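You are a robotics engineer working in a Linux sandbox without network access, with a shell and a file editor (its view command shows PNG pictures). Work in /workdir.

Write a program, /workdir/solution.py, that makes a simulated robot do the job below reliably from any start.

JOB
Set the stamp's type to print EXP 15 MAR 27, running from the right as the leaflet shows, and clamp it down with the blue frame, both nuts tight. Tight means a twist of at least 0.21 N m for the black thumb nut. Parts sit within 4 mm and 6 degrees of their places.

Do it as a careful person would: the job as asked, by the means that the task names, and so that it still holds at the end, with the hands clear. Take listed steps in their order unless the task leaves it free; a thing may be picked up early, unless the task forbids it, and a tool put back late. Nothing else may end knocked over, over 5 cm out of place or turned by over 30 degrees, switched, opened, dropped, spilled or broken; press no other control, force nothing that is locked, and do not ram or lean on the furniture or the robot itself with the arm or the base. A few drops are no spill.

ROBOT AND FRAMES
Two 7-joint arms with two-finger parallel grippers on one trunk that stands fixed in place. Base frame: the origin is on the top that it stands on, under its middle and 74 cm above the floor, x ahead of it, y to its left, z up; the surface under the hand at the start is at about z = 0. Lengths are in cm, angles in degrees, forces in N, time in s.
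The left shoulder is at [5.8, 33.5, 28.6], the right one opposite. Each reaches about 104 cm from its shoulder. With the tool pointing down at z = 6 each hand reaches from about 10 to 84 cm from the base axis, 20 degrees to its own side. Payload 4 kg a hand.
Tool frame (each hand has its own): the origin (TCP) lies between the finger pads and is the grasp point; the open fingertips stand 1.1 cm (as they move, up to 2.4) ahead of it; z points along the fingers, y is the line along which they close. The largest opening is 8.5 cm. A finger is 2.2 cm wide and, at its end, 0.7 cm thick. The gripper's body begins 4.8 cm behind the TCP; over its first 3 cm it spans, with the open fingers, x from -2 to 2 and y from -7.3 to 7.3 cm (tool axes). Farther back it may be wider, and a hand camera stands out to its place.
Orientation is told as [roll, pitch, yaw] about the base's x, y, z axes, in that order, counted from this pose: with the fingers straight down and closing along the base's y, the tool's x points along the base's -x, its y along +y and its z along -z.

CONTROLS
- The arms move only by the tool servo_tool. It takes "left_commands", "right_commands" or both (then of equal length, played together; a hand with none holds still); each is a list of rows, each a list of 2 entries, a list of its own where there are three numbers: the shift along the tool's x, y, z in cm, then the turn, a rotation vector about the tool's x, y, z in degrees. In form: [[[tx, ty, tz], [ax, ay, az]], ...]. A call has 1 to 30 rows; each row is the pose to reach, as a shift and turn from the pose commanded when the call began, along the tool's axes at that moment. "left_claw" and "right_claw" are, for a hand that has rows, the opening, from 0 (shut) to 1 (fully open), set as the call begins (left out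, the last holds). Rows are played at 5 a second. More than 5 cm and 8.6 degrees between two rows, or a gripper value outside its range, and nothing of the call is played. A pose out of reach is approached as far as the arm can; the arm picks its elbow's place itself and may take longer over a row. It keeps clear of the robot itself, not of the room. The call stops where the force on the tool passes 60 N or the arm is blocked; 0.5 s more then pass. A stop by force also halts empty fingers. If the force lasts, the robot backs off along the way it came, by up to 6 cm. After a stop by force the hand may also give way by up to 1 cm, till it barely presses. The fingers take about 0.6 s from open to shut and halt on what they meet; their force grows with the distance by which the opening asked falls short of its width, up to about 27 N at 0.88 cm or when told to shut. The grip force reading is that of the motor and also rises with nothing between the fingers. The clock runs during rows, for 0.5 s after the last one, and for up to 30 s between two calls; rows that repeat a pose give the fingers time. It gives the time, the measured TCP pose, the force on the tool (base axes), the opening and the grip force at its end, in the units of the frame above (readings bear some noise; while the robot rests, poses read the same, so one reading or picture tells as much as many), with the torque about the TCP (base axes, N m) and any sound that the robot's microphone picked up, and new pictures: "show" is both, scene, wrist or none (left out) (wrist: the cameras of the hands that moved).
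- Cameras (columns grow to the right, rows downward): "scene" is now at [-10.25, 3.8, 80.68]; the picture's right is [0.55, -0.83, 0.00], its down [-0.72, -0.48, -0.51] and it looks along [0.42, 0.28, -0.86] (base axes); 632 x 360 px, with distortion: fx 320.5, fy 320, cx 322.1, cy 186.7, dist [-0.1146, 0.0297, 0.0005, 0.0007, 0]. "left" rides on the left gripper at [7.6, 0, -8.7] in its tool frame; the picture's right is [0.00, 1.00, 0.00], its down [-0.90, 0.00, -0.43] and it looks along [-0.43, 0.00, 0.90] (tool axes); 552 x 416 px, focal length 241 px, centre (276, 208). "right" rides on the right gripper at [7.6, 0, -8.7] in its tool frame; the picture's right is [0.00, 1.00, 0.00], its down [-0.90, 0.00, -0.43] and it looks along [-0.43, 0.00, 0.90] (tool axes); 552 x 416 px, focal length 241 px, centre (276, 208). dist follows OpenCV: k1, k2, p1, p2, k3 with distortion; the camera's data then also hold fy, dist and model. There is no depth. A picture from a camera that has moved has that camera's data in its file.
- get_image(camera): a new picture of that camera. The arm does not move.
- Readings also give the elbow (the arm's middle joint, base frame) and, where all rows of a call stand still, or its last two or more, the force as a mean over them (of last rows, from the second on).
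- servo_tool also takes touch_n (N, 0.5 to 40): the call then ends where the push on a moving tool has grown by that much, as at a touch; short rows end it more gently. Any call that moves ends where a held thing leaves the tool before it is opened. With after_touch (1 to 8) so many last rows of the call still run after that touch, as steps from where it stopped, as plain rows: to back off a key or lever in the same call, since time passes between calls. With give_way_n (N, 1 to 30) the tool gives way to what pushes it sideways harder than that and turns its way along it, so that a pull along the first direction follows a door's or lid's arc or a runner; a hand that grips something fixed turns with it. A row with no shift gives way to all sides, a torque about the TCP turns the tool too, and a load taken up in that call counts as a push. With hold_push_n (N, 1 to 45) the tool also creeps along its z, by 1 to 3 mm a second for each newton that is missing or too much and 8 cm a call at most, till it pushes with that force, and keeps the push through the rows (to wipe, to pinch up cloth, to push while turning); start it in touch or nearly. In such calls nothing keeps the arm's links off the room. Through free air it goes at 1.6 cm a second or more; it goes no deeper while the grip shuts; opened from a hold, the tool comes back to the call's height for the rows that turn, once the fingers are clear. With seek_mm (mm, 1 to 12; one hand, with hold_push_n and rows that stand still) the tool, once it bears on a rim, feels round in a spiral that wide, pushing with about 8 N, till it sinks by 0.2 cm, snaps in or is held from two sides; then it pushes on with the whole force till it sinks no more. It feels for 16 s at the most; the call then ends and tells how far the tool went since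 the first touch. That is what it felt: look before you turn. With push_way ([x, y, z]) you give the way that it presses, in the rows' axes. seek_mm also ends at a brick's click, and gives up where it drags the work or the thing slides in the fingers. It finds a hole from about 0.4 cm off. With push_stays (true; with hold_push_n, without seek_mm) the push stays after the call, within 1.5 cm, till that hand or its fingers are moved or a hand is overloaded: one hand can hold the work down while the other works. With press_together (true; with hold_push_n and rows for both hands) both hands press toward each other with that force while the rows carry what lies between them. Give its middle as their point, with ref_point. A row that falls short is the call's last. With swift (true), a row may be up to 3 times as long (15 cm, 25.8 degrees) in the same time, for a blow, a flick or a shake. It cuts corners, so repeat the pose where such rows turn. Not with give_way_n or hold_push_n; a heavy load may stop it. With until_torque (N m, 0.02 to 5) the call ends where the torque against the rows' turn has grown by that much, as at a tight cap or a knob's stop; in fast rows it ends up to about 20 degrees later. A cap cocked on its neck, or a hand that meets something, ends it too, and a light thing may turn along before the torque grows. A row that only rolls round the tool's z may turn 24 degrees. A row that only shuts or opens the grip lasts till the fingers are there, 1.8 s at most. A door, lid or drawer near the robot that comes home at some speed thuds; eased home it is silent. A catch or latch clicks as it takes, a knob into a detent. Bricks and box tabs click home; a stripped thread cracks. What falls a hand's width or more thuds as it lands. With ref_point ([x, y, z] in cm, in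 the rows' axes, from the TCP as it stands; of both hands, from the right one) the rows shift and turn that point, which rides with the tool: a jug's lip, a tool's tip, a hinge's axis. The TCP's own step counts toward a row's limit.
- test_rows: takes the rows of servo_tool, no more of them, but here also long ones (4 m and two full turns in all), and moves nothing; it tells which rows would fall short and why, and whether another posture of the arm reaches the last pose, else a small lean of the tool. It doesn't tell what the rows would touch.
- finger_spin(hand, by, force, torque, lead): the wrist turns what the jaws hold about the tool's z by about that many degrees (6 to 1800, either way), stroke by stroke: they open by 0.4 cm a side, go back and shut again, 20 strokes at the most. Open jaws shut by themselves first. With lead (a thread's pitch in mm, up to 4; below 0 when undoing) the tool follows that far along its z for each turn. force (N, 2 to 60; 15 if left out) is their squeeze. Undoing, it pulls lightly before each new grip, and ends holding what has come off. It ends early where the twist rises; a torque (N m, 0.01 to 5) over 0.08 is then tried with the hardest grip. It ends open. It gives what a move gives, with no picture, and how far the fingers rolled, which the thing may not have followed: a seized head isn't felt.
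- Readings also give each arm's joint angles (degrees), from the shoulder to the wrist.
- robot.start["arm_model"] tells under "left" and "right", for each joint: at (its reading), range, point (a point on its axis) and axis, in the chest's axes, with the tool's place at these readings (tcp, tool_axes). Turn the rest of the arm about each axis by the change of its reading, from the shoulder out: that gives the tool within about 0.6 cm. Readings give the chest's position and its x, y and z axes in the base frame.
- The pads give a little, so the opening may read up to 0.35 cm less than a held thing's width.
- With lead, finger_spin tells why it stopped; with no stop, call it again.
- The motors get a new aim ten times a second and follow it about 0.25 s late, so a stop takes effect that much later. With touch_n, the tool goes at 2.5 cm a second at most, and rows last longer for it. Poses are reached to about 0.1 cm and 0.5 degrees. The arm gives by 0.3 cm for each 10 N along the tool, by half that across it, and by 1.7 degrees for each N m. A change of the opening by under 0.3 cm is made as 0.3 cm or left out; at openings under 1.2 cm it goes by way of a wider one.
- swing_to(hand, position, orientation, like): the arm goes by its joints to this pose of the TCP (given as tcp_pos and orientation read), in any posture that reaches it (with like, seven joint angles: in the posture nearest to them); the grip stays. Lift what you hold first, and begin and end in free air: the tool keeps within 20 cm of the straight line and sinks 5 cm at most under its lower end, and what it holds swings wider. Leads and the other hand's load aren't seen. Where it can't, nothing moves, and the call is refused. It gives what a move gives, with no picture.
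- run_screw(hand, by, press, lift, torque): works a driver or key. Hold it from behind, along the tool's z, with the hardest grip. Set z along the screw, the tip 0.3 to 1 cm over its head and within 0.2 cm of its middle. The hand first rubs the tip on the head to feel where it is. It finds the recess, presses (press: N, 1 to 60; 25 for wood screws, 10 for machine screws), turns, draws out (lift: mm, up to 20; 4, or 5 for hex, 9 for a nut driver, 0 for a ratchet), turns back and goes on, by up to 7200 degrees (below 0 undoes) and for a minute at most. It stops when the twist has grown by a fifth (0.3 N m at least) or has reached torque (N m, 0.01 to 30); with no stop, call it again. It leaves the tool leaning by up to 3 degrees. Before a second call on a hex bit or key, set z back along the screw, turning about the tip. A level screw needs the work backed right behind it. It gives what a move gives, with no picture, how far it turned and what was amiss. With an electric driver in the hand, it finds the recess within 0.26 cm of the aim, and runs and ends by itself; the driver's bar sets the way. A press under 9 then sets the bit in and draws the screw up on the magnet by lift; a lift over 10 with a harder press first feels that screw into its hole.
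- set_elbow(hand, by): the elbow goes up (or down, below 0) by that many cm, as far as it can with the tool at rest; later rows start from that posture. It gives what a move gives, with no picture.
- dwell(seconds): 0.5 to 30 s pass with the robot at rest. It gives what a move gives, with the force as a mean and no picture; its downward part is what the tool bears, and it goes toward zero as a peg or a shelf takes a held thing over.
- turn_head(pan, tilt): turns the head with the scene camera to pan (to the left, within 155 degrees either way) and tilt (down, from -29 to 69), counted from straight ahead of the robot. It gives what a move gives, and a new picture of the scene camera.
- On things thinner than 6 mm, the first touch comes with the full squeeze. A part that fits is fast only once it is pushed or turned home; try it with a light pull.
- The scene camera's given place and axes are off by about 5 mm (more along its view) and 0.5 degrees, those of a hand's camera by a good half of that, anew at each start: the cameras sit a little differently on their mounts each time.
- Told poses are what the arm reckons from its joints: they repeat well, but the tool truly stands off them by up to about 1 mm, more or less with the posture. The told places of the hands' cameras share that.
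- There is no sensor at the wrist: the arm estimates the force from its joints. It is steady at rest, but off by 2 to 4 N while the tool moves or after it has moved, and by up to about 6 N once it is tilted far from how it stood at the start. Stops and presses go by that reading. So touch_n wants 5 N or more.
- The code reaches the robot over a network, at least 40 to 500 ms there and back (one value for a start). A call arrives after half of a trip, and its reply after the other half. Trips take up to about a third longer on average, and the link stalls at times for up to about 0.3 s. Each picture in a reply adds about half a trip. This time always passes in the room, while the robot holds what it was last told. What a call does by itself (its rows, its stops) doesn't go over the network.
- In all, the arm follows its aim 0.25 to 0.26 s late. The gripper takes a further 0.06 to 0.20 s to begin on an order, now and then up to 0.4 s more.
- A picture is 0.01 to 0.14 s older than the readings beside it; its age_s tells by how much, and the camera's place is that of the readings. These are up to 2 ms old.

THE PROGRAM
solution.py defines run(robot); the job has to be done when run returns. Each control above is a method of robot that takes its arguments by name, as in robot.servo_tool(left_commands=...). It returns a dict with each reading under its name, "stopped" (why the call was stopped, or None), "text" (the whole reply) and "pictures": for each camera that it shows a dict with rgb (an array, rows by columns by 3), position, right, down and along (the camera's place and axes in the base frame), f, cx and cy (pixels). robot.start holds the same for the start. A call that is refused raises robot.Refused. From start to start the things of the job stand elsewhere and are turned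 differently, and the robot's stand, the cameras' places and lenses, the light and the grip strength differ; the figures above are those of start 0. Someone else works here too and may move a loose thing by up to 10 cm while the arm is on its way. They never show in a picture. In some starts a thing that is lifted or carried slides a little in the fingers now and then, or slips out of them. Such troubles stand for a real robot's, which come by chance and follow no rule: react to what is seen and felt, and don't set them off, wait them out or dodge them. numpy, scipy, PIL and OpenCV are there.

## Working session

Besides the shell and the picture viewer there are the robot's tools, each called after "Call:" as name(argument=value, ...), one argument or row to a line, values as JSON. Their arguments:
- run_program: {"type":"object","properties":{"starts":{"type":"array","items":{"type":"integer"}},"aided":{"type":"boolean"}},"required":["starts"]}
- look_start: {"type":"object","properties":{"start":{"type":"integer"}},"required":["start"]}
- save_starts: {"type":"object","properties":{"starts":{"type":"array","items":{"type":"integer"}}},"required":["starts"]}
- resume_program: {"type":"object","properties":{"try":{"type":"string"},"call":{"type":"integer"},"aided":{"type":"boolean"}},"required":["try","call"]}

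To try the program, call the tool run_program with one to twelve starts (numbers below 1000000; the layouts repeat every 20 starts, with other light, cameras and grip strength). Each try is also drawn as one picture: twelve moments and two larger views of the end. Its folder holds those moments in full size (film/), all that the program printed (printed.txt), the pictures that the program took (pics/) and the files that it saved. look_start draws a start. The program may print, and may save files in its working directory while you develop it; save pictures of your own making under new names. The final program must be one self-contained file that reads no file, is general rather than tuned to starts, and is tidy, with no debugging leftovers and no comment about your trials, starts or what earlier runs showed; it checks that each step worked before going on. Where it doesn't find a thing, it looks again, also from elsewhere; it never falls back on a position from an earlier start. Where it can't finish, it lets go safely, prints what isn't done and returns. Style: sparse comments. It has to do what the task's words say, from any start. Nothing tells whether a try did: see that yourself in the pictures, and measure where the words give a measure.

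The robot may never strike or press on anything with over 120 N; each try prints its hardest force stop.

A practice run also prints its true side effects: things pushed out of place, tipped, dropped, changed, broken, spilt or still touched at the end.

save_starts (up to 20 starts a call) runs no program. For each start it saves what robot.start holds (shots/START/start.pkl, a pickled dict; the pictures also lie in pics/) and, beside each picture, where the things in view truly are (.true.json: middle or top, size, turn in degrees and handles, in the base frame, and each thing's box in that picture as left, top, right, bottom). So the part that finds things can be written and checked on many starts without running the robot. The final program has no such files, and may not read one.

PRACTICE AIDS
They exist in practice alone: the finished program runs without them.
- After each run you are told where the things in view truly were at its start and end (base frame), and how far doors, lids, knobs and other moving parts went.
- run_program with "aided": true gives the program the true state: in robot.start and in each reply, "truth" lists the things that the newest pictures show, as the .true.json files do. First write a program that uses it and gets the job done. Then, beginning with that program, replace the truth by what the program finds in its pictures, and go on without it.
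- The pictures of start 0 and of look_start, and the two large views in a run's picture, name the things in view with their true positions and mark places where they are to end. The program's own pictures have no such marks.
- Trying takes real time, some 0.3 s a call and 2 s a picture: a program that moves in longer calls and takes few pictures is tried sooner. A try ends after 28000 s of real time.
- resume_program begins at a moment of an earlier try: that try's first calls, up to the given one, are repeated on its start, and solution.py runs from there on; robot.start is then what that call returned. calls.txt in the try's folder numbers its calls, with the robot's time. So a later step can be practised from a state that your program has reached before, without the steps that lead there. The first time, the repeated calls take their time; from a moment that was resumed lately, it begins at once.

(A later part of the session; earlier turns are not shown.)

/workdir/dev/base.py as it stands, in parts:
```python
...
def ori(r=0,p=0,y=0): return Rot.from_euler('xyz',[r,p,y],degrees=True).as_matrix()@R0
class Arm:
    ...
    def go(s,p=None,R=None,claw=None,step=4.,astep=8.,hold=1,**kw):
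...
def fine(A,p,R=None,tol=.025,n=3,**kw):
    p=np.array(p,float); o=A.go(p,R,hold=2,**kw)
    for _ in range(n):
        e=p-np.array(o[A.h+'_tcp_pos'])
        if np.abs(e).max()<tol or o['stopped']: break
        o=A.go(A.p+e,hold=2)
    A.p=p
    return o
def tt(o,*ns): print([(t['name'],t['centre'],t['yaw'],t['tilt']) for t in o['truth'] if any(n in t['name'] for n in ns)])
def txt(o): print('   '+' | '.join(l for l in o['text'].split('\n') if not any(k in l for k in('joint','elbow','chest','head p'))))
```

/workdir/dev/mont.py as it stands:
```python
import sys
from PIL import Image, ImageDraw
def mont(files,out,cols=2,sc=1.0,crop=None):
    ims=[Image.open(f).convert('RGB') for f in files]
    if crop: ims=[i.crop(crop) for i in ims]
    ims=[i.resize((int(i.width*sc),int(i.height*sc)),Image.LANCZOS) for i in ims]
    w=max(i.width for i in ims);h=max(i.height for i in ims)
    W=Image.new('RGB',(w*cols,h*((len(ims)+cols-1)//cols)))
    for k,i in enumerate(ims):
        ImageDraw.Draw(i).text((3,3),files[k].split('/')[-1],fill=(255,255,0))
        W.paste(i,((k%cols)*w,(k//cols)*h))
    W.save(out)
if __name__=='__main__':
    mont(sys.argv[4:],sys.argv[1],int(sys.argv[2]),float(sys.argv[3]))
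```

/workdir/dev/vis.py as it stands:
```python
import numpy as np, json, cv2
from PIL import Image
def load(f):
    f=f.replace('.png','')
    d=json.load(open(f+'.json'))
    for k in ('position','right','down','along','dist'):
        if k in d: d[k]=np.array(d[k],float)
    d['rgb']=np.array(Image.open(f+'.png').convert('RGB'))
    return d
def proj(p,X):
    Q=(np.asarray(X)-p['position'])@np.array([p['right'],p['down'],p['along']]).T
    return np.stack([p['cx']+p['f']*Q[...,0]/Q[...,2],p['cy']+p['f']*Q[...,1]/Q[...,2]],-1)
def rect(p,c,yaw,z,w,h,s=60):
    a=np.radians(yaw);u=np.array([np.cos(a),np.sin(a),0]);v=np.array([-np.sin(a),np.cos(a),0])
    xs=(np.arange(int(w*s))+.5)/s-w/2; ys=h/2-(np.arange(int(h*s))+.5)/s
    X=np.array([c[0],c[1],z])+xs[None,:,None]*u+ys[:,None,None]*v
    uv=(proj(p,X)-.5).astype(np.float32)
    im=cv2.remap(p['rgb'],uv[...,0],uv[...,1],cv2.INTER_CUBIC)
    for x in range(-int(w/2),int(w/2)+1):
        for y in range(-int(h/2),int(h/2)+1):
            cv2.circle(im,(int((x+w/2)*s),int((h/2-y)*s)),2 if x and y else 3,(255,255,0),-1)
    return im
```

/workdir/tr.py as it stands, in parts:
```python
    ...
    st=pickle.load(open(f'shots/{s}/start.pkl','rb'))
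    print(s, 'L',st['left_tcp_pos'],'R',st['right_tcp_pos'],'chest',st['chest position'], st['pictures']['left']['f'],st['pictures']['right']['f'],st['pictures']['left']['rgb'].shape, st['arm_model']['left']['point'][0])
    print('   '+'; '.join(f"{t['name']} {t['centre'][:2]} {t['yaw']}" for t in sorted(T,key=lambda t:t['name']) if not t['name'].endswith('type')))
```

Call:
resume_program(
  try="005_start8",
  call=96,
  aided=true,
)

```text
start 8: the program ran to its end; ended at 621 s after 59 calls; force stops 0; side effects: none; picture: runs/006_start8/film.png
truly, at the start (base frame, cm): type holder middle [25.0, -4.2, 2.4], turned -90.0 degrees; expiry type middle [32.8, 21.3, 2.0], turned -90.0 degrees; blank type middle [21.2, 21.3, 1.8], turned -90.0 degrees; one type middle [27.0, 18.9, 2.0], turned -90.0 degrees; five type middle [21.2, 26.8, 2.0], turned -90.0 degrees; march type middle [32.8, 14.9, 2.0], turned -90.0 degrees; two type middle [27.0, 14.1, 2.0], turned -90.0 degrees; seven type middle [27.0, 28.5, 2.0], turned -90.0 degrees; clamp frame middle [28.0, -26.3, 2.1], turned 5.0 degrees; black thumb nut middle [24.1, -33.4, 1.3], turned -175.0 degrees; black thumb nut middle [33.1, -32.6, 1.3], turned -175.0 degrees; date stamp leaflet middle [56.9, 0.5, 13.3], turned -90.0 degrees; april type middle [32.8, 27.7, 2.0], turned -90.0 degrees; four type middle [27.0, 23.7, 2.0], turned -90.0 degrees; type tray middle [27.0, 21.3, 0.6], turned -90.0 degrees; eight type middle [21.2, 15.8, 2.0], turned -90.0 degrees
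truly, at the end (base frame, cm): type holder middle [25.0, -4.2, 2.4], turned -90.0 degrees; expiry type middle [25.0, -9.2, 2.8], turned -90.0 degrees; blank type middle [22.3, 21.9, 1.8], turned -91.0 degrees; one type middle [25.0, -5.8, 2.8], turned -90.0 degrees; five type middle [25.0, -4.4, 2.8], turned -90.0 degrees; march type middle [25.0, -2.0, 2.8], turned -90.0 degrees; two type middle [25.0, 0.3, 2.8], turned -90.0 degrees; seven type middle [25.0, 1.7, 2.8], turned -90.0 degrees; clamp frame middle [25.0, -4.2, 2.9], turned -90.0 degrees; black thumb nut middle [25.0, -14.2, 3.8], turned 166.0 degrees; black thumb nut middle [25.0, 5.8, 3.8], turned 139.0 degrees; eight type middle [21.2, 15.8, 2.0], turned -90.0 degrees; type tray middle [27.0, 21.3, 0.6], turned -90.0 degrees; four type middle [27.0, 23.7, 2.0], turned -90.0 degrees; april type middle [32.8, 27.7, 2.0], turned -90.0 degrees; date stamp leaflet middle [56.9, 0.5, 13.3], turned -90.0 degrees
| right_orientation: [-0.2, -0.4, -60.0] | right_contact_force: [-1.0, -0.2, -0.2] | right_wrist_torque: [-0.08, -0.28, -0.29] | right_opening: 8.52 | right_gripper_force: 0.1
   clock: 483.0 | left_tcp_pos: [24.96, 5.83, 6.11] | left_orientation: [0.6, 0.1, -89.9] | left_contact_force: [0.3, 1.9, 0.8] | left_mean force: [0.06, 1.89, 0.76] | left_wrist_torque: [-0.29, 0.17, -0.11] | left_opening: 4.17 | left_gripper_force: 0.1 | right_tcp_pos: [30.05, -57.97, 42.04] | right_orientation: [-0.2, -0.4, -60.0] | right_contact_force: [-0.9, -0.3, -0.2] | right_mean force: [-0.94, -0.26, -0.27] | right_wrist_torque: [-0.07, -0.27, -0.29] | right_opening: 8.52 | right_gripper_force: 0.1 | fingers rolled: 720.0 | strokes: 5
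[('type holder', [25.0, -4.2, 2.4], -90.0, 0), ('black thumb nut', [25.0, -14.2, 3.8], 165.0, 0), ('black thumb nut', [25.0, 5.8, 4.2], -172.0, 0)]
   clock: 555.1 | left_tcp_pos: [24.98, 5.81, 6.03] | left_orientation: [-0.1, -0.3, -99.8] | left_contact_force: [-0.8, -0.3, 3.7] | left_mean force: [-0.83, -0.22, 3.63] | left_wrist_torque: [-0.14, -0.06, 0.01] | left_opening: 4.08 | left_gripper_force: 0.0 | right_tcp_pos: [30.05, -57.97, 42.04] | right_orientation: [-0.2, -0.4, -60.0] | right_contact_force: [-0.9, -0.3, -0.1] | right_mean force: [-0.85, -0.28, -0.12] | right_wrist_torque: [-0.07, -0.27, -0.29] | right_opening: 8.52 | right_gripper_force: 0.1 | fingers rolled: 910.0 | strokes: 6
[('type holder', [25.0, -4.2, 2.4], -90.0, 0), ('black thumb nut', [25.0, -14.2, 3.8], 165.0, 0), ('black thumb nut', [25.0, 5.8, 4.0], 12.0, 0)]
   clock: 619.7 | left_tcp_pos: [24.96, 5.79, 5.81] | left_orientation: [0.0, 0.5, 72.1] | left_contact_force: [-1.7, -0.3, 0.7] | left_mean force: [-1.64, -0.33, 0.65] | left_wrist_torque: [-0.17, -0.14, -0.03] | left_opening: 3.88 | left_gripper_force: 0.1 | right_tcp_pos: [30.05, -57.97, 42.04] | right_orientation: [-0.2, -0.4, -60.0] | right_contact_force: [-0.8, -0.2, 0.0] | right_mean force: [-0.85, -0.25, -0.09] | right_wrist_torque: [-0.08, -0.26, -0.29] | right_opening: 8.52 | right_gripper_force: 0.1 | fingers rolled: 593.0 | strokes: 6 | stopped: the twist at the wrist rose to the torque asked for
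[('type holder', [25.0, -4.2, 2.4], -90.0, 0), ('black thumb nut', [25.0, -14.2, 3.8], 166.0, 0), ('black thumb nut', [25.0, 5.8, 3.8], 139.0, 0)]
left t 621.1 -> [24.96  5.79 10.81] at [24.89, 5.82, 10.81] [0.0, 0.5, 72.1] F [-2.1, 0.4, 1.3] open 4.4 0.0 J [29.0, 25.5, -33.5, 123.7, 22.8, 36.5, 29.5] None
```

```bash
cd /workdir/runs/006_start8; sed -E 's/J \[[^]]*\]//; s/\(left hand.*//; s/right_[a-z_ ]*: [^|]*\|//g; s/left_//g; s/mean force[^|]*\|//; s/black thumb //g' printed.txt | cut -c1-330; cd pics; python3 /workdir/dev/mont.py /tmp/a.png 5 0.7 $(ls *_left.png | sed -n '1,10p')
```

```text
right t 175.5 -> [ 30. -58.  42.] at [30.03, -58.02, 42.05] [-0.2, -0.4, -60.0] F [-1.0, -0.2, -0.1] open 8.52 0.1  None
left t 178.5 -> [35.  5. 25.] at [34.99, 4.92, 24.97] [-0.2, 0.0, 120.3] F [0.0, -0.8, 0.6] open 8.52 0.1  None
left t 181.6 -> [ 27.99 -26.27   8.  ] at [27.99, -26.35, 7.91] [0.0, -0.1, -174.9] F [-1.1, 2.3, 0.9] open 5.64 0.2  None
left t 183.7 -> [ 27.99 -26.27   3.65] at [28.08, -26.36, 3.61] [0.0, -0.1, -174.9] F [-0.5, 1.2, 0.9] open 5.64 0.1  None
left t 184.9 -> [ 27.9  -26.18   3.69] at [27.97, -26.22, 3.64] [0.0, -0.1, -174.9] F [-0.4, 1.5, 0.0] open 5.64 0.1  None
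left t 186.1 -> [ 27.92 -26.23   3.7 ] at [27.97, -26.22, 3.62] [0.0, -0.1, -174.9] F [-0.3, 1.5, 0.0] open 5.64 0.1  None
left t 187.3 -> [ 27.94 -26.28   3.73] at [27.98, -26.34, 3.73] [0.0, -0.1, -174.9] F [0.1, 1.7, -0.1] open 5.64 0.1  None
left t 188.8 -> [ 27.99 -26.27   3.65] at [27.97, -26.34, 3.73] [0.0, -0.1, -174.9] F [0.3, 1.7, 0.2] open 4.0 42.4  None
left t 190.2 -> [ 28.   -26.27  11.  ] at [28.01, -26.25, 11.05] [0.0, -0.1, -174.9] F [-1.4, 0.7, 0.6] open 4.0 41.9  None
[('clamp frame', [28.0, -26.3, 9.4], 5.0, 0)]
left t 193.6 -> [25.  -4.2 11. ] at [25.01, -4.25, 11.04] [0.1, -0.3, 90.1] F [0.9, 1.4, -0.1] open 4.0 42.1  None
left t 194.9 -> [25.02 -4.18  7.3 ] at [25.03, -4.21, 7.34] [0.0, 0.0, 90.2] F [-1.1, 2.5, 1.7] open 4.0 41.6  None
left t 196.1 -> [25.01 -4.15  7.26] at [25.03, -4.21, 7.34] [0.0, 0.0, 90.2] F [-1.1, 2.5, 1.6] open 4.0 41.4  None
left t 197.3 -> [25.   -4.12  7.22] at [25.02, -4.17, 7.29] [0.0, 0.0, 90.2] F [-1.4, 2.1, 2.0] open 4.0 41.8  None
[('clamp frame', [25.0, -4.2, 5.6], -90.0, 0)]
left t 200.3 -> [25.02 -4.18  4.9 ] at [24.98, -4.11, 4.86] [0.0, 0.0, 90.2] F [-0.5, 0.3, 0.7] open 4.0 41.7  None
[('clamp frame', [25.0, -4.1, 3.2], -90.0, 0)]
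left t 202.0 -> [25.02 -4.18  4.9 ] at [24.98, -4.12, 4.87] [0.0, 0.0, 90.2] F [-0.5, 0.3, 1.6] open 5.41 0.1  None
left t 203.5 -> [25.  -4.2 11. ] at [25.02, -4.15, 10.98] [0.0, 0.0, 90.2] F [-1.9, -1.2, 2.0] open 5.41 0.0  None
[('type holder', [25.0, -4.2, 2.4], -90.0, 0), ('clamp frame', [25.0, -4.2, 2.9], -90.0, 0)]
left t 206.0 -> [ 24.1  -33.37  11.  ] at [24.1, -33.35, 10.93] [0.0, -0.1, 90.2] F [-1.9, 1.8, 1.5] open 4.4 0.0  None
left t 207.8 -> [ 24.1  -33.37   3.2 ] at [24.11, -33.34, 3.12] [0.0, 0.0, 90.2] F [0.2, 1.7, 1.3] open 4.4 0.1  None
left t 209.2 -> [ 24.09 -33.4    3.28] at [24.11, -33.36, 3.28] [0.0, 0.0, 90.2] F [0.4, 1.6, 1.3] open 4.4 0.1  None
left t 210.4 -> [ 24.08 -33.41   3.2 ] at [24.11, -33.35, 3.13] [0.0, 0.0, 90.2] F [0.4, 1.9, 1.5] open 4.4 0.2  None
left t 211.7 -> [ 24.07 -33.43   3.27] at [24.12, -33.36, 3.26] [0.0, 0.0, 90.2] F [1.0, 1.6, 1.5] open 4.4 0.0  None
left t 213.4 -> [ 24.1  -33.37   3.2 ] at [24.08, -33.45, 3.26] [-0.1, 0.0, 90.3] F [0.7, 1.2, 1.9] open 2.81 41.6  None
left t 214.8 -> [ 24.1  -33.37  11.  ] at [24.03, -33.45, 11.08] [-0.1, 0.0, 90.3] F [-1.3, 0.5, 0.9] open 2.81 41.5  None
[('nut', [24.1, -33.4, 9.1], -175.0, 0), ('nut', [33.1, -32.6, 1.3], -175.0, 0)]
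left t 216.8 -> [ 25.02 -14.18  11.  ] at [25.01, -14.21, 11.01] [0.0, 0.0, 90.3] F [0.0, 0.4, 1.1] open 2.81 41.1  None
left t 218.0 -> [ 25.02 -14.18   7.9 ] at [24.95, -14.17, 7.97] [-0.1, 0.0, 90.2] F [0.4, -0.8, 0.4] open 2.81 41.7  None
left t 219.2 -> [ 25.09 -14.19   7.83] at [25.05, -14.2, 7.86] [-0.1, 0.0, 90.3] F [0.2, -0.1, 0.5] open 2.81 41.6  None
left t 220.5 -> [ 25.06 -14.17   7.87] at [25.05, -14.2, 7.87] [-0.1, 0.0, 90.3] F [0.2, -0.1, 0.6] open 2.81 41.5  None
left t 221.7 -> [ 25.03 -14.15   7.9 ] at [25.06, -14.21, 7.94] [-0.1, 0.0, 90.2] F [-0.2, 0.0, -0.5] open 2.81 41.8  None
[('nut', [25.1, -14.2, 6.0], -175.0, 0), ('nut', [33.1, -32.6, 1.3], -175.0, 0)]
left t 225.9 -> [ 25.02 -14.18   6.4 ] at [24.96, -14.21, 6.36] [0.0, 0.0, 90.3] F [0.4, -0.4, 0.9] open 2.81 41.2  stopped in row 16 
[('nut', [25.0, -14.2, 4.4], -174.0, 0), ('nut', [33.1, -32.6, 1.3], -175.0, 0)]
   clock: 225.9 | tcp_pos: [24.96, -14.21, 6.36] | orientation: [0.0, 0.0, 90.3] | contact_force: [0.4, -0.4, 0.9] | wrist_torque: [-0.09, 0.15, -0.14] | opening: 2.81 | gripper_force: 41.2 |       stopped in row 16 
   clock: 275.0 | tcp_pos: [24.94, -14.25, 6.22] | orientation: [0.7, 0.0, -90.3] | contact_force: [-0.6, 0.6, 0.6] |  wrist_torque: [-0.18, -0.04, 0.02] | opening: 4.17 | gripper_force: 0.1 |        fingers rolled: 720.0 | strokes: 5
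[('type holder', [25.0, -4.2, 2.4], -90.0, 0), ('nut', [25.0, -14.2, 4.2], -173.0, 0), ('nut', [33.1, -32.6, 1.3], -175.0, 0)]
   clock: 347.0 | tcp_pos: [25.0, -14.18, 6.04] | orientation: [-0.2, -0.4, -91.1] | contact_force: [2.9, -0.1, 2.1] |  wrist_torque: [-0.04, 0.6, -0.08] | opening: 4.11 | gripper_force: 0.1 |        fingers rolled: 900.0 | strokes: 6
[('type holder', [25.0, -4.2, 2.4], -90.0, 0), ('nut', [25.0, -14.2, 3.9], 11.0, 0), ('nut', [33.1, -32.6, 1.3], -175.0, 0)]
   clock: 409.7 | tcp_pos: [24.91, -14.2, 5.91] | orientation: [-0.1, 0.7, 52.9] | contact_force: [1.1, 2.4, 1.3] |  wrist_torque: [-0.43, 0.22, -0.05] | opening: 4.08 | gripper_force: 0.1 |        fingers rolled: 553.0 | strokes: 6 | stopped: the twist at the wrist rose to the torque asked for
[('type holder', [25.0, -4.2, 2.4], -90.0, 0), ('nut', [25.0, -14.2, 3.8], 165.0, 0), ('nut', [33.1, -32.6, 1.3], -175.0, 0)]
left t 411.1 -> [ 24.91 -14.2   10.91] at [24.92, -14.18, 10.91] [-0.2, 0.7, 52.9] F [-0.5, 3.2, 1.7] open 4.4 0.2  None
left t 413.5 -> [ 33.08 -32.55  11.  ] at [33.11, -32.54, 11.02] [0.1, -0.2, 90.3] F [1.0, 0.2, 0.5] open 4.4 0.1  None
left t 415.4 -> [ 33.08 -32.55   3.2 ] at [33.14, -32.48, 3.19] [0.1, -0.2, 90.2] F [0.4, -1.7, -0.7] open 4.4 0.2  None
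left t 416.6 -> [ 33.02 -32.62   3.21] at [33.14, -32.59, 3.19] [0.1, -0.2, 90.2] F [0.1, -2.2, -0.5] open 4.4 0.0  None
left t 417.8 -> [ 32.96 -32.58   3.22] at [33.03, -32.59, 3.22] [0.1, -0.1, 90.2] F [0.1, -1.7, -0.7] open 4.4 0.1  None
left t 419.1 -> [ 33.01 -32.54   3.2 ] at [33.03, -32.58, 3.2] [0.1, -0.2, 90.2] F [0.2, -1.8, -0.6] open 4.4 0.1  None
left t 420.5 -> [ 33.08 -32.55   3.2 ] at [33.06, -32.54, 3.25] [0.1, -0.1, 90.2] F [1.0, -2.1, 0.9] open 2.81 41.3  None
left t 421.9 -> [ 33.08 -32.55  11.  ] at [33.08, -32.52, 11.02] [0.1, -0.1, 90.2] F [-1.2, 1.3, 1.0] open 2.81 42.0  None
[('nut', [25.0, -14.2, 3.8], 165.0, 0), ('nut', [33.1, -32.5, 9.1], -174.0, 1)]
left t 425.1 -> [25.02  5.82 11.  ] at [24.87, 5.87, 10.93] [0.0, 0.0, 90.2] F [-0.8, -0.8, 0.0] open 2.81 42.2  None
left t 426.3 -> [25.02  5.82  7.9 ] at [24.82, 5.83, 7.95] [0.0, 0.0, 90.2] F [0.3, -1.6, -1.2] open 2.81 42.1  None
left t 427.6 -> [25.22  5.81  7.85] at [25.08, 5.81, 7.83] [0.0, 0.0, 90.2] F [-0.1, -2.4, -0.6] open 2.81 41.5  None
left t 428.8 -> [25.16  5.82  7.92] at [25.07, 5.81, 7.93] [-0.1, 0.0, 90.2] F [0.2, -2.1, -0.8] open 2.81 41.7  None
left t 430.0 -> [25.11  5.83  7.89] at [25.0, 5.82, 7.93] [-0.1, 0.0, 90.2] F [1.3, -1.8, -0.4] open 2.81 41.8  None
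[('nut', [25.0, -14.2, 3.8], 165.0, 0), ('nut', [25.0, 5.8, 6.0], -174.0, 2)]
left t 434.0 -> [25.02  5.82  6.4 ] at [24.96, 5.79, 6.42] [-0.1, 0.0, 90.2] F [1.5, -0.7, -1.3] open 2.81 42.2  None
[('nut', [25.0, -14.2, 3.8], 165.0, 0), ('nut', [25.0, 5.8, 4.5], -174.0, 2)]
   clock: 434.0 | tcp_pos: [24.96, 5.79, 6.42] | orientation: [-0.1, 0.0, 90.2] | contact_force: [1.5, -0.7, -1.3] | wrist_torque: [-0.05, 0.21, 0.01] | opening: 2.81 | gripper_force: 42.2 |      right_gripper_force: 0.1
   clock: 483.0 | tcp_pos: [24.96, 5.83, 6.11] | orientation: [0.6, 0.1, -89.9] | contact_force: [0.3, 1.9, 0.8] |  wrist_torque: [-0.29, 0.17, -0.11] | opening: 4.17 | gripper_force: 0.1 |        fingers rolled: 720.0 | strokes: 5
[('type holder', [25.0, -4.2, 2.4], -90.0, 0), ('nut', [25.0, -14.2, 3.8], 165.0, 0), ('nut', [25.0, 5.8, 4.2], -172.0, 0)]
   clock: 555.1 | tcp_pos: [24.98, 5.81, 6.03] | orientation: [-0.1, -0.3, -99.8] | contact_force: [-0.8, -0.3, 3.7] |  wrist_torque: [-0.14, -0.06, 0.01] | opening: 4.08 | gripper_force: 0.0 |        fingers rolled: 910.0 | strokes: 6
[('type holder', [25.0, -4.2, 2.4], -90.0, 0), ('nut', [25.0, -14.2, 3.8], 165.0, 0), ('nut', [25.0, 5.8, 4.0], 12.0, 0)]
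   clock: 619.7 | tcp_pos: [24.96, 5.79, 5.81] | orientation: [0.0, 0.5, 72.1] | contact_force: [-1.7, -0.3, 0.7] |  wrist_torque: [-0.17, -0.14, -0.03] | opening: 3.88 | gripper_force: 0.1 |        fingers rolled: 593.0 | strokes: 6 | stopped: the twist at the wrist rose to the torque asked for
[('type holder', [25.0, -4.2, 2.4], -90.0, 0), ('nut', [25.0, -14.2, 3.8], 166.0, 0), ('nut', [25.0, 5.8, 3.8], 139.0, 0)]
left t 621.1 -> [24.96  5.79 10.81] at [24.89, 5.82, 10.81] [0.0, 0.5, 72.1] F [-2.1, 0.4, 1.3] open 4.4 0.0  None
```

View /tmp/a.png

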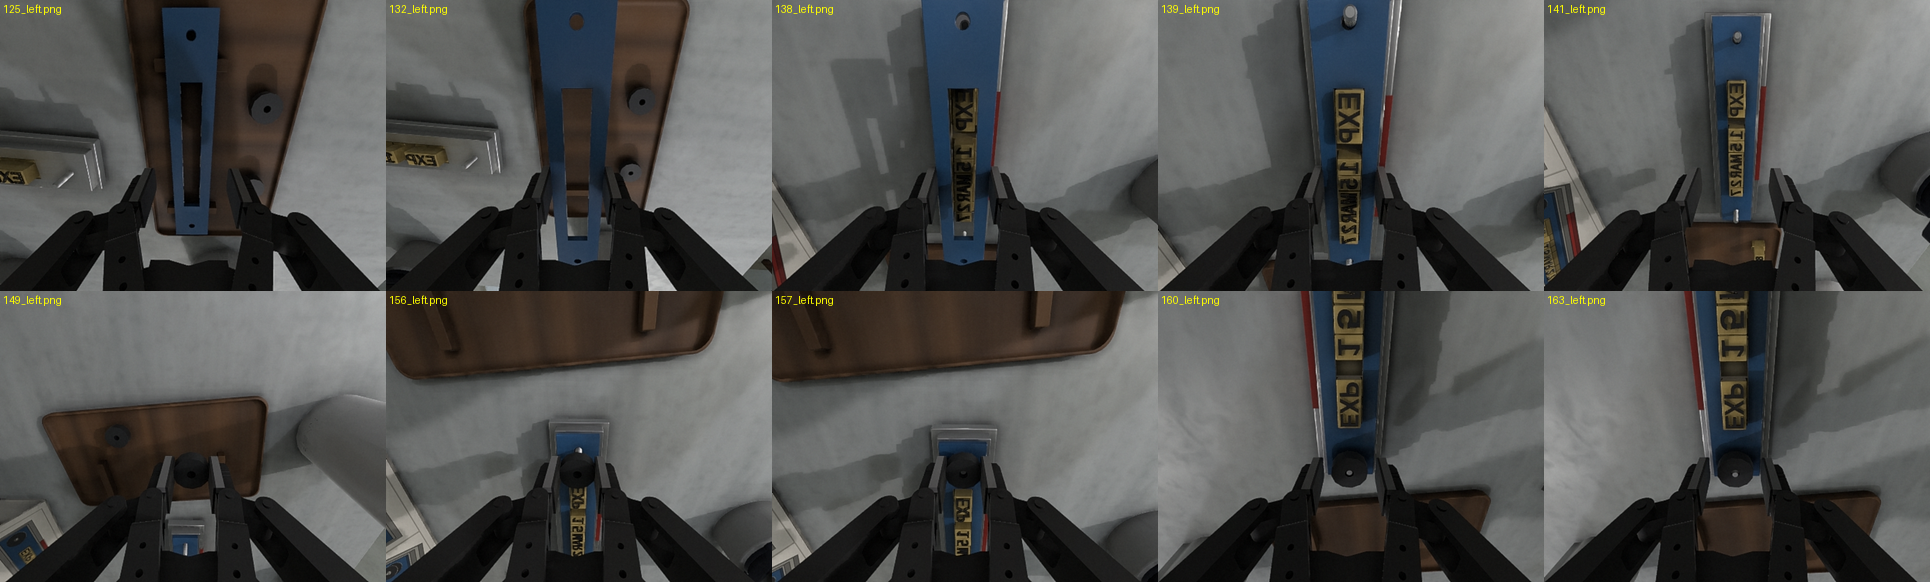

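```bash
cd /workdir/dev; cat > w1.py <<'E'
from vis import *
import pickle
ims=[]
for s in (0,16,8,15):
    p=pickle.load(open(f'../shots/{s}/start.pkl','rb'))['pictures']['scene']
    xs=np.arange(85,-20,-.25); ys=np.arange(95,-85,-.25)
    X=np.stack(np.broadcast_arrays(xs[:,None],ys[None,:],0.),-1)
    Q=(X-p['position'])@np.array([p['right'],p['down'],p['along']]).T
    K=np.array([[p['f'],0,p['cx']],[0,p['fy'],p['cy']],[0,0,1]])
    uv=cv2.projectPoints(Q.reshape(-1,3),np.zeros(3),np.zeros(3),K,p['dist'])[0].reshape(len(xs),len(ys),2).astype(np.float32)
    im=cv2.remap(p['rgb'],uv[...,0],uv[...,1],cv2.INTER_LINEAR)
    for x in range(-10,81,10):
        for y in range(-80,91,10): cv2.circle(im,(int((95-y)*4),int((85-x)*4)),3 if x==0 and y==0 else 1,(255,255,0),-1)
    for y in range(-80,91,20): cv2.putText(im,str(y),(int((95-y)*4)-8,415),0,.4,(255,255,0))
    for x in range(0,81,20): cv2.putText(im,str(x),(0,int((85-x)*4)),0,.4,(255,255,0))
    ims.append(im)
Image.fromarray(np.vstack([np.hstack(ims[:2]),np.hstack(ims[2:])])).save('/tmp/a.png')
a=load('/workdir/runs/004_start8/pics/050_left')['rgb'][220:416,0:552]
a=cv2.resize(a,None,fx=3.3,fy=3.3,interpolation=cv2.INTER_CUBIC)
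Image.fromarray((255*(a/255.)**.7).astype(np.uint8)).save('/tmp/b.png')
E
python3 w1.py
```

```text
(no output)
```

View /tmp/a.png

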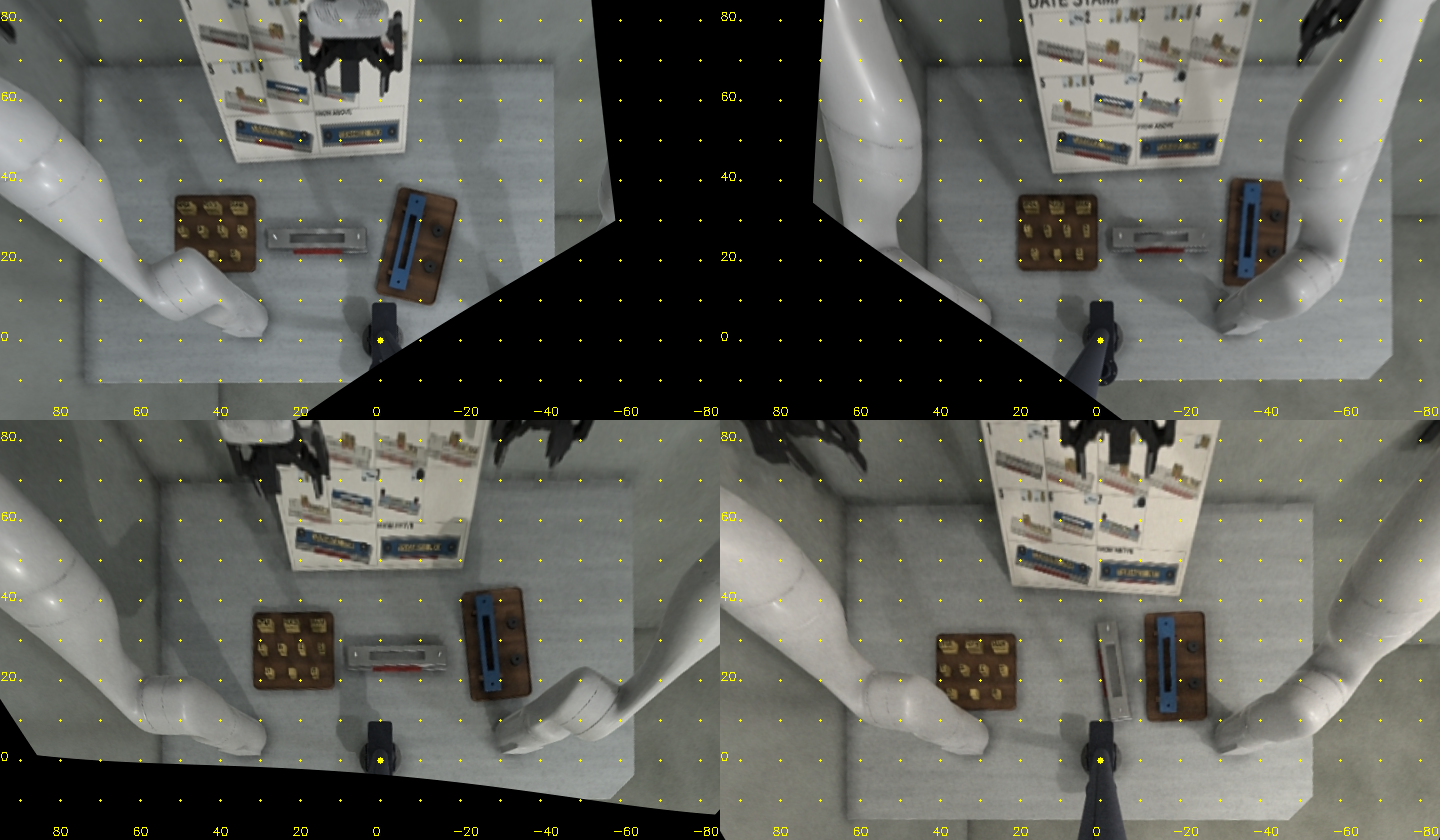

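View /tmp/b.png

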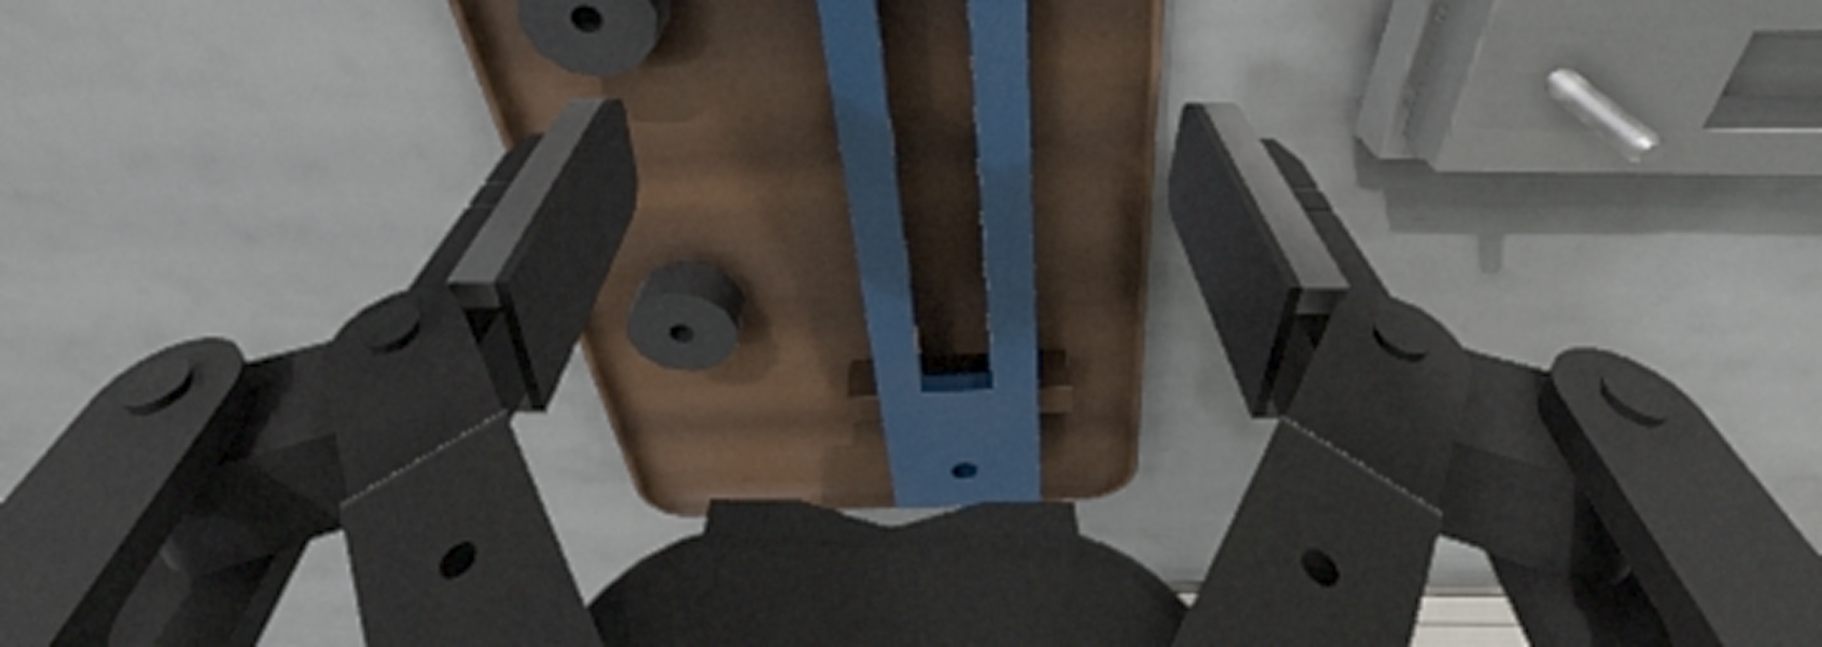

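```bash
cd /workdir/dev; sed -n 1,16p ../runs/005_start8/calls.txt | tr '\n' ';'; cat > e5.py <<'E'
def run(robot):
    R=Arm(robot,'right'); Q=ori(0,0,-90)
    R.go([25,-4,11],Q)
    for dx in (0,.06,.1,.14,.2,-.06,-.1,-.14,-.2):
        R.go([25+dx,-4,7.6]); fine(R,[25.02+dx,-4,6.7],step=.25)
        o=R.go([25.02+dx,-4,5.6],step=.15,touch_n=8)
    fine(R,[25.02,-4,6.7]); R.go([25.02,-4,5.45],step=.15,touch_n=8)
    R.go([25.02,-8.8,5.45],step=1)
    for n in (6,10,16,25):
        o=R.go([25.02,-10.2,5.45],step=.1,touch_n=n); o=robot.dwell(seconds=.5); txt(o); tt(o,'holder','expiry')
        R.go([25.02,-8.8,5.45],step=1)
    o=robot.get_image(camera='right'); tt(o,'holder','expiry')
    o=R.go([26.5,-8.8,5.45],step=.1,touch_n=20,show='wrist');  tt(o,'holder','expiry')
E
cat base.py e5.py > ../solution.py
```

```text
1 2.2 s servo_tool;2 5.4 s servo_tool;3 6.8 s servo_tool;4 9.7 s servo_tool;5 11.3 s dwell;6 12.5 s servo_tool;7 14.4 s servo_tool;8 15.4 s servo_tool;9 18.4 s servo_tool;10 20.1 s dwell;11 21.3 s servo_tool;12 23.1 s servo_tool;13 24.4 s servo_tool;14 26.1 s servo_tool;15 27.4 s servo_tool;16 28.8 s servo_tool;
```

Call:
resume_program(
  try="005_start8",
  call=16,
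  aided=true,
)

```text
start 8: the program ran to its end; ended at 128 s after 60 calls; force stops 0; side effects: type expiry is still touched; picture: runs/007_start8/film.png
truly, at the start (base frame, cm): type holder middle [25.0, -4.2, 2.4], turned -90.0 degrees; expiry type middle [32.8, 21.3, 2.0], turned -90.0 degrees; blank type middle [21.2, 21.3, 1.8], turned -90.0 degrees; one type middle [27.0, 18.9, 2.0], turned -90.0 degrees; five type middle [21.2, 26.8, 2.0], turned -90.0 degrees; march type middle [32.8, 14.9, 2.0], turned -90.0 degrees; two type middle [27.0, 14.1, 2.0], turned -90.0 degrees; seven type middle [27.0, 28.5, 2.0], turned -90.0 degrees; clamp frame middle [28.0, -26.3, 2.1], turned 5.0 degrees; black thumb nut middle [24.1, -33.4, 1.3], turned -175.0 degrees; black thumb nut middle [33.1, -32.6, 1.3], turned -175.0 degrees; date stamp leaflet middle [56.9, 0.5, 13.3], turned -90.0 degrees; april type middle [32.8, 27.7, 2.0], turned -90.0 degrees; four type middle [27.0, 23.7, 2.0], turned -90.0 degrees; type tray middle [27.0, 21.3, 0.6], turned -90.0 degrees; eight type middle [21.2, 15.8, 2.0], turned -90.0 degrees
truly, at the end (base frame, cm): type holder middle [25.8, -4.8, 2.4], turned -87.0 degrees; expiry type middle [26.0, -8.8, 2.9], turned -89.0 degrees; blank type middle [21.2, 21.3, 1.8], turned -90.0 degrees; one type middle [27.0, 18.9, 2.0], turned -90.0 degrees; five type middle [21.2, 26.8, 2.0], turned -90.0 degrees; march type middle [32.8, 14.9, 2.0], turned -90.0 degrees; two type middle [27.0, 14.1, 2.0], turned -90.0 degrees; seven type middle [27.0, 28.5, 2.0], turned -90.0 degrees; clamp frame middle [28.0, -26.3, 2.1], turned 5.0 degrees; black thumb nut middle [24.1, -33.4, 1.3], turned -175.0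 degrees; black thumb nut middle [33.1, -32.6, 1.3], turned -175.0 degrees; clamp tray middle [28.2, -28.8, 0.9], turned -85.0 degrees; eight type middle [21.2, 15.8, 2.0], turned -90.0 degrees; type tray middle [27.0, 21.3, 0.6], turned -90.0 degrees; date stamp leaflet middle [56.9, 0.5, 13.3], turned -90.0 degrees; four type middle [27.0, 23.7, 2.0], turned -90.0 degrees
ight_gripper_force: 41.8
[('type holder', [25.0, -4.2, 2.4], -90.0, 0), ('expiry type', [25.0, -9.2, 3.0], -90.0, 0)]
right t 111.8 -> [25.02 -8.8   5.45] at [25.02, -8.9, 5.4] [0.3, -0.2, -90.0] F [-1.7, -1.5, 0.4] open 1.6 42.7 J [33.3, 30.6, -24.6, 130.9, 32.2, 24.2, 5.3] None
right t 115.5 -> [ 25.02 -10.2    5.45] at [25.12, -9.67, 5.55] [0.4, 0.7, -89.9] F [-1.4, 8.4, -0.6] open 1.6 41.6 J [31.3, 29.7, -24.9, 132.5, 32.5, 22.5, 6.5] None
   clock: 116.6 | left_tcp_pos: [37.93, 33.0, 42.01] | left_orientation: [0.0, 0.0, 40.0] | left_contact_force: [-1.2, -0.2, -0.1] | left_mean force: [-1.2, -0.29, -0.11] | left_wrist_torque: [-0.08, -0.11, -0.03] | left_opening: 8.52 | left_gripper_force: 0.1 | right_tcp_pos: [25.12, -9.67, 5.55] | right_orientation: [0.4, 0.7, -89.9] | right_contact_force: [-1.4, 8.2, -0.7] | right_mean force: [-1.42, 8.28, -0.67] | right_wrist_torque: [0.18, 0.08, -0.14] | right_opening: 1.6 | right_gripper_force: 41.9
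[('type holder', [25.1, -4.6, 2.4], -90.0, 0), ('expiry type', [25.1, -9.6, 3.1], -90.0, 1)]
right t 117.8 -> [25.02 -8.8   5.45] at [25.04, -8.86, 5.4] [0.3, -0.2, -90.0] F [0.3, -0.2, -0.9] open 1.6 41.2 J [33.2, 30.7, -24.6, 130.8, 32.1, 24.2, 5.5] None
right t 121.5 -> [ 25.02 -10.2    5.45] at [25.09, -9.83, 5.52] [0.2, 0.7, -89.9] F [-1.8, 8.3, 0.2] open 1.6 42.4 J [31.2, 29.8, -24.8, 132.7, 32.5, 22.4, 6.7] None
   clock: 122.6 | left_tcp_pos: [37.93, 33.0, 42.01] | left_orientation: [0.0, 0.0, 40.0] | left_contact_force: [-1.2, -0.3, -0.1] | left_mean force: [-1.23, -0.27, -0.1] | left_wrist_torque: [-0.07, -0.1, -0.02] | left_opening: 8.52 | left_gripper_force: 0.1 | right_tcp_pos: [25.1, -9.83, 5.52] | right_orientation: [0.3, 0.7, -89.8] | right_contact_force: [-1.8, 8.4, 0.3] | right_mean force: [-1.85, 8.38, 0.19] | right_wrist_torque: [0.44, -0.11, -0.08] | right_opening: 1.6 | right_gripper_force: 41.7
[('type holder', [25.1, -4.7, 2.4], -90.0, 0), ('expiry type', [25.1, -9.8, 3.0], -90.0, 1)]
right t 123.8 -> [25.02 -8.8   5.45] at [25.06, -8.89, 5.41] [0.3, -0.2, -89.9] F [0.8, -2.7, 0.7] open 1.6 41.7 J [33.2, 30.6, -24.6, 130.8, 32.0, 24.3, 5.6] None
[('type holder', [25.1, -4.7, 2.4], -90.0, 0), ('expiry type', [25.1, -8.9, 3.0], -90.0, 0)]
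right t 127.8 -> [26.5  -8.8   5.45] at [25.99, -8.81, 5.36] [-0.5, -0.3, -89.1] F [-11.2, -1.0, 1.3] open 1.6 41.5 J [30.4, 31.6, -26.1, 129.2, 31.5, 25.8, 8.8] None
[('type holder', [25.8, -4.8, 2.4], -87.0, 0), ('expiry type', [26.0, -8.8, 2.9], -89.0, 1)]
```

```bash
cd /workdir/runs/007_start8; sed -E 's/J \[[^]]*\]//; s/\(right hand.*//; s/left_[a-z_ ]*: [^|]*\|//g; s/right_//g; s/open 1.6.*  / /' printed.txt | grep -E ' 5.6 ?\] at|10.2 ' | cut -c1-140
```

```text
right t 38.8 -> [25.02 -4.    5.6 ] at [25.0, -3.97, 5.56] [0.1, 0.0, -90.0] F [-0.4, -1.0, 0.9]  None
right t 44.1 -> [25.08 -4.    5.6 ] at [25.02, -4.03, 5.6] [-0.1, 0.0, -90.0] F [-2.5, -2.0, 1.9]  None
right t 53.1 -> [25.12 -4.    5.6 ] at [25.01, -4.11, 5.61] [-0.1, 0.0, -90.0] F [-1.4, 0.0, 2.6]  None
right t 61.7 -> [25.16 -4.    5.6 ] at [25.01, -3.93, 6.14] [-0.1, -0.1, -90.0] F [-3.2, -0.6, -0.3]  stopped in row 7 
right t 70.4 -> [25.22 -4.    5.6 ] at [25.04, -4.02, 6.15] [-0.1, 0.0, -89.9] F [-3.2, -0.6, 1.9]  stopped in row 7 
right t 79.3 -> [24.96 -4.    5.6 ] at [24.99, -4.02, 5.57] [0.1, 0.0, -90.0] F [-1.0, 0.7, 1.0]  None
right t 84.6 -> [24.92 -4.    5.6 ] at [24.94, -3.98, 5.59] [0.1, 0.0, -90.0] F [0.9, -1.2, -1.5]  None
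right t 89.9 -> [24.88 -4.    5.6 ] at [24.94, -4.01, 5.57] [0.1, 0.0, -90.0] F [-0.3, -2.1, -0.5]  None
right t 96.4 -> [24.82 -4.    5.6 ] at [24.92, -4.03, 5.64] [0.3, 0.0, -90.1] F [1.7, -1.2, 0.4]  None
right t 104.6 -> [ 25.02 -10.2    5.45] at [25.02, -9.28, 5.42] [0.1, 0.0, -90.0] F [-1.3, 0.1, -0.9]  stopped in row 9 
right t 109.7 -> [ 25.02 -10.2    5.45] at [25.03, -9.28, 5.49] [-0.1, 0.4, -90.0] F [0.0, 1.5, -0.9]  stopped in row 11 
right t 115.5 -> [ 25.02 -10.2    5.45] at [25.12, -9.67, 5.55] [0.4, 0.7, -89.9] F [-1.4, 8.4, -0.6]  None
right t 121.5 -> [ 25.02 -10.2    5.45] at [25.09, -9.83, 5.52] [0.2, 0.7, -89.9] F [-1.8, 8.3, 0.2]  None
```

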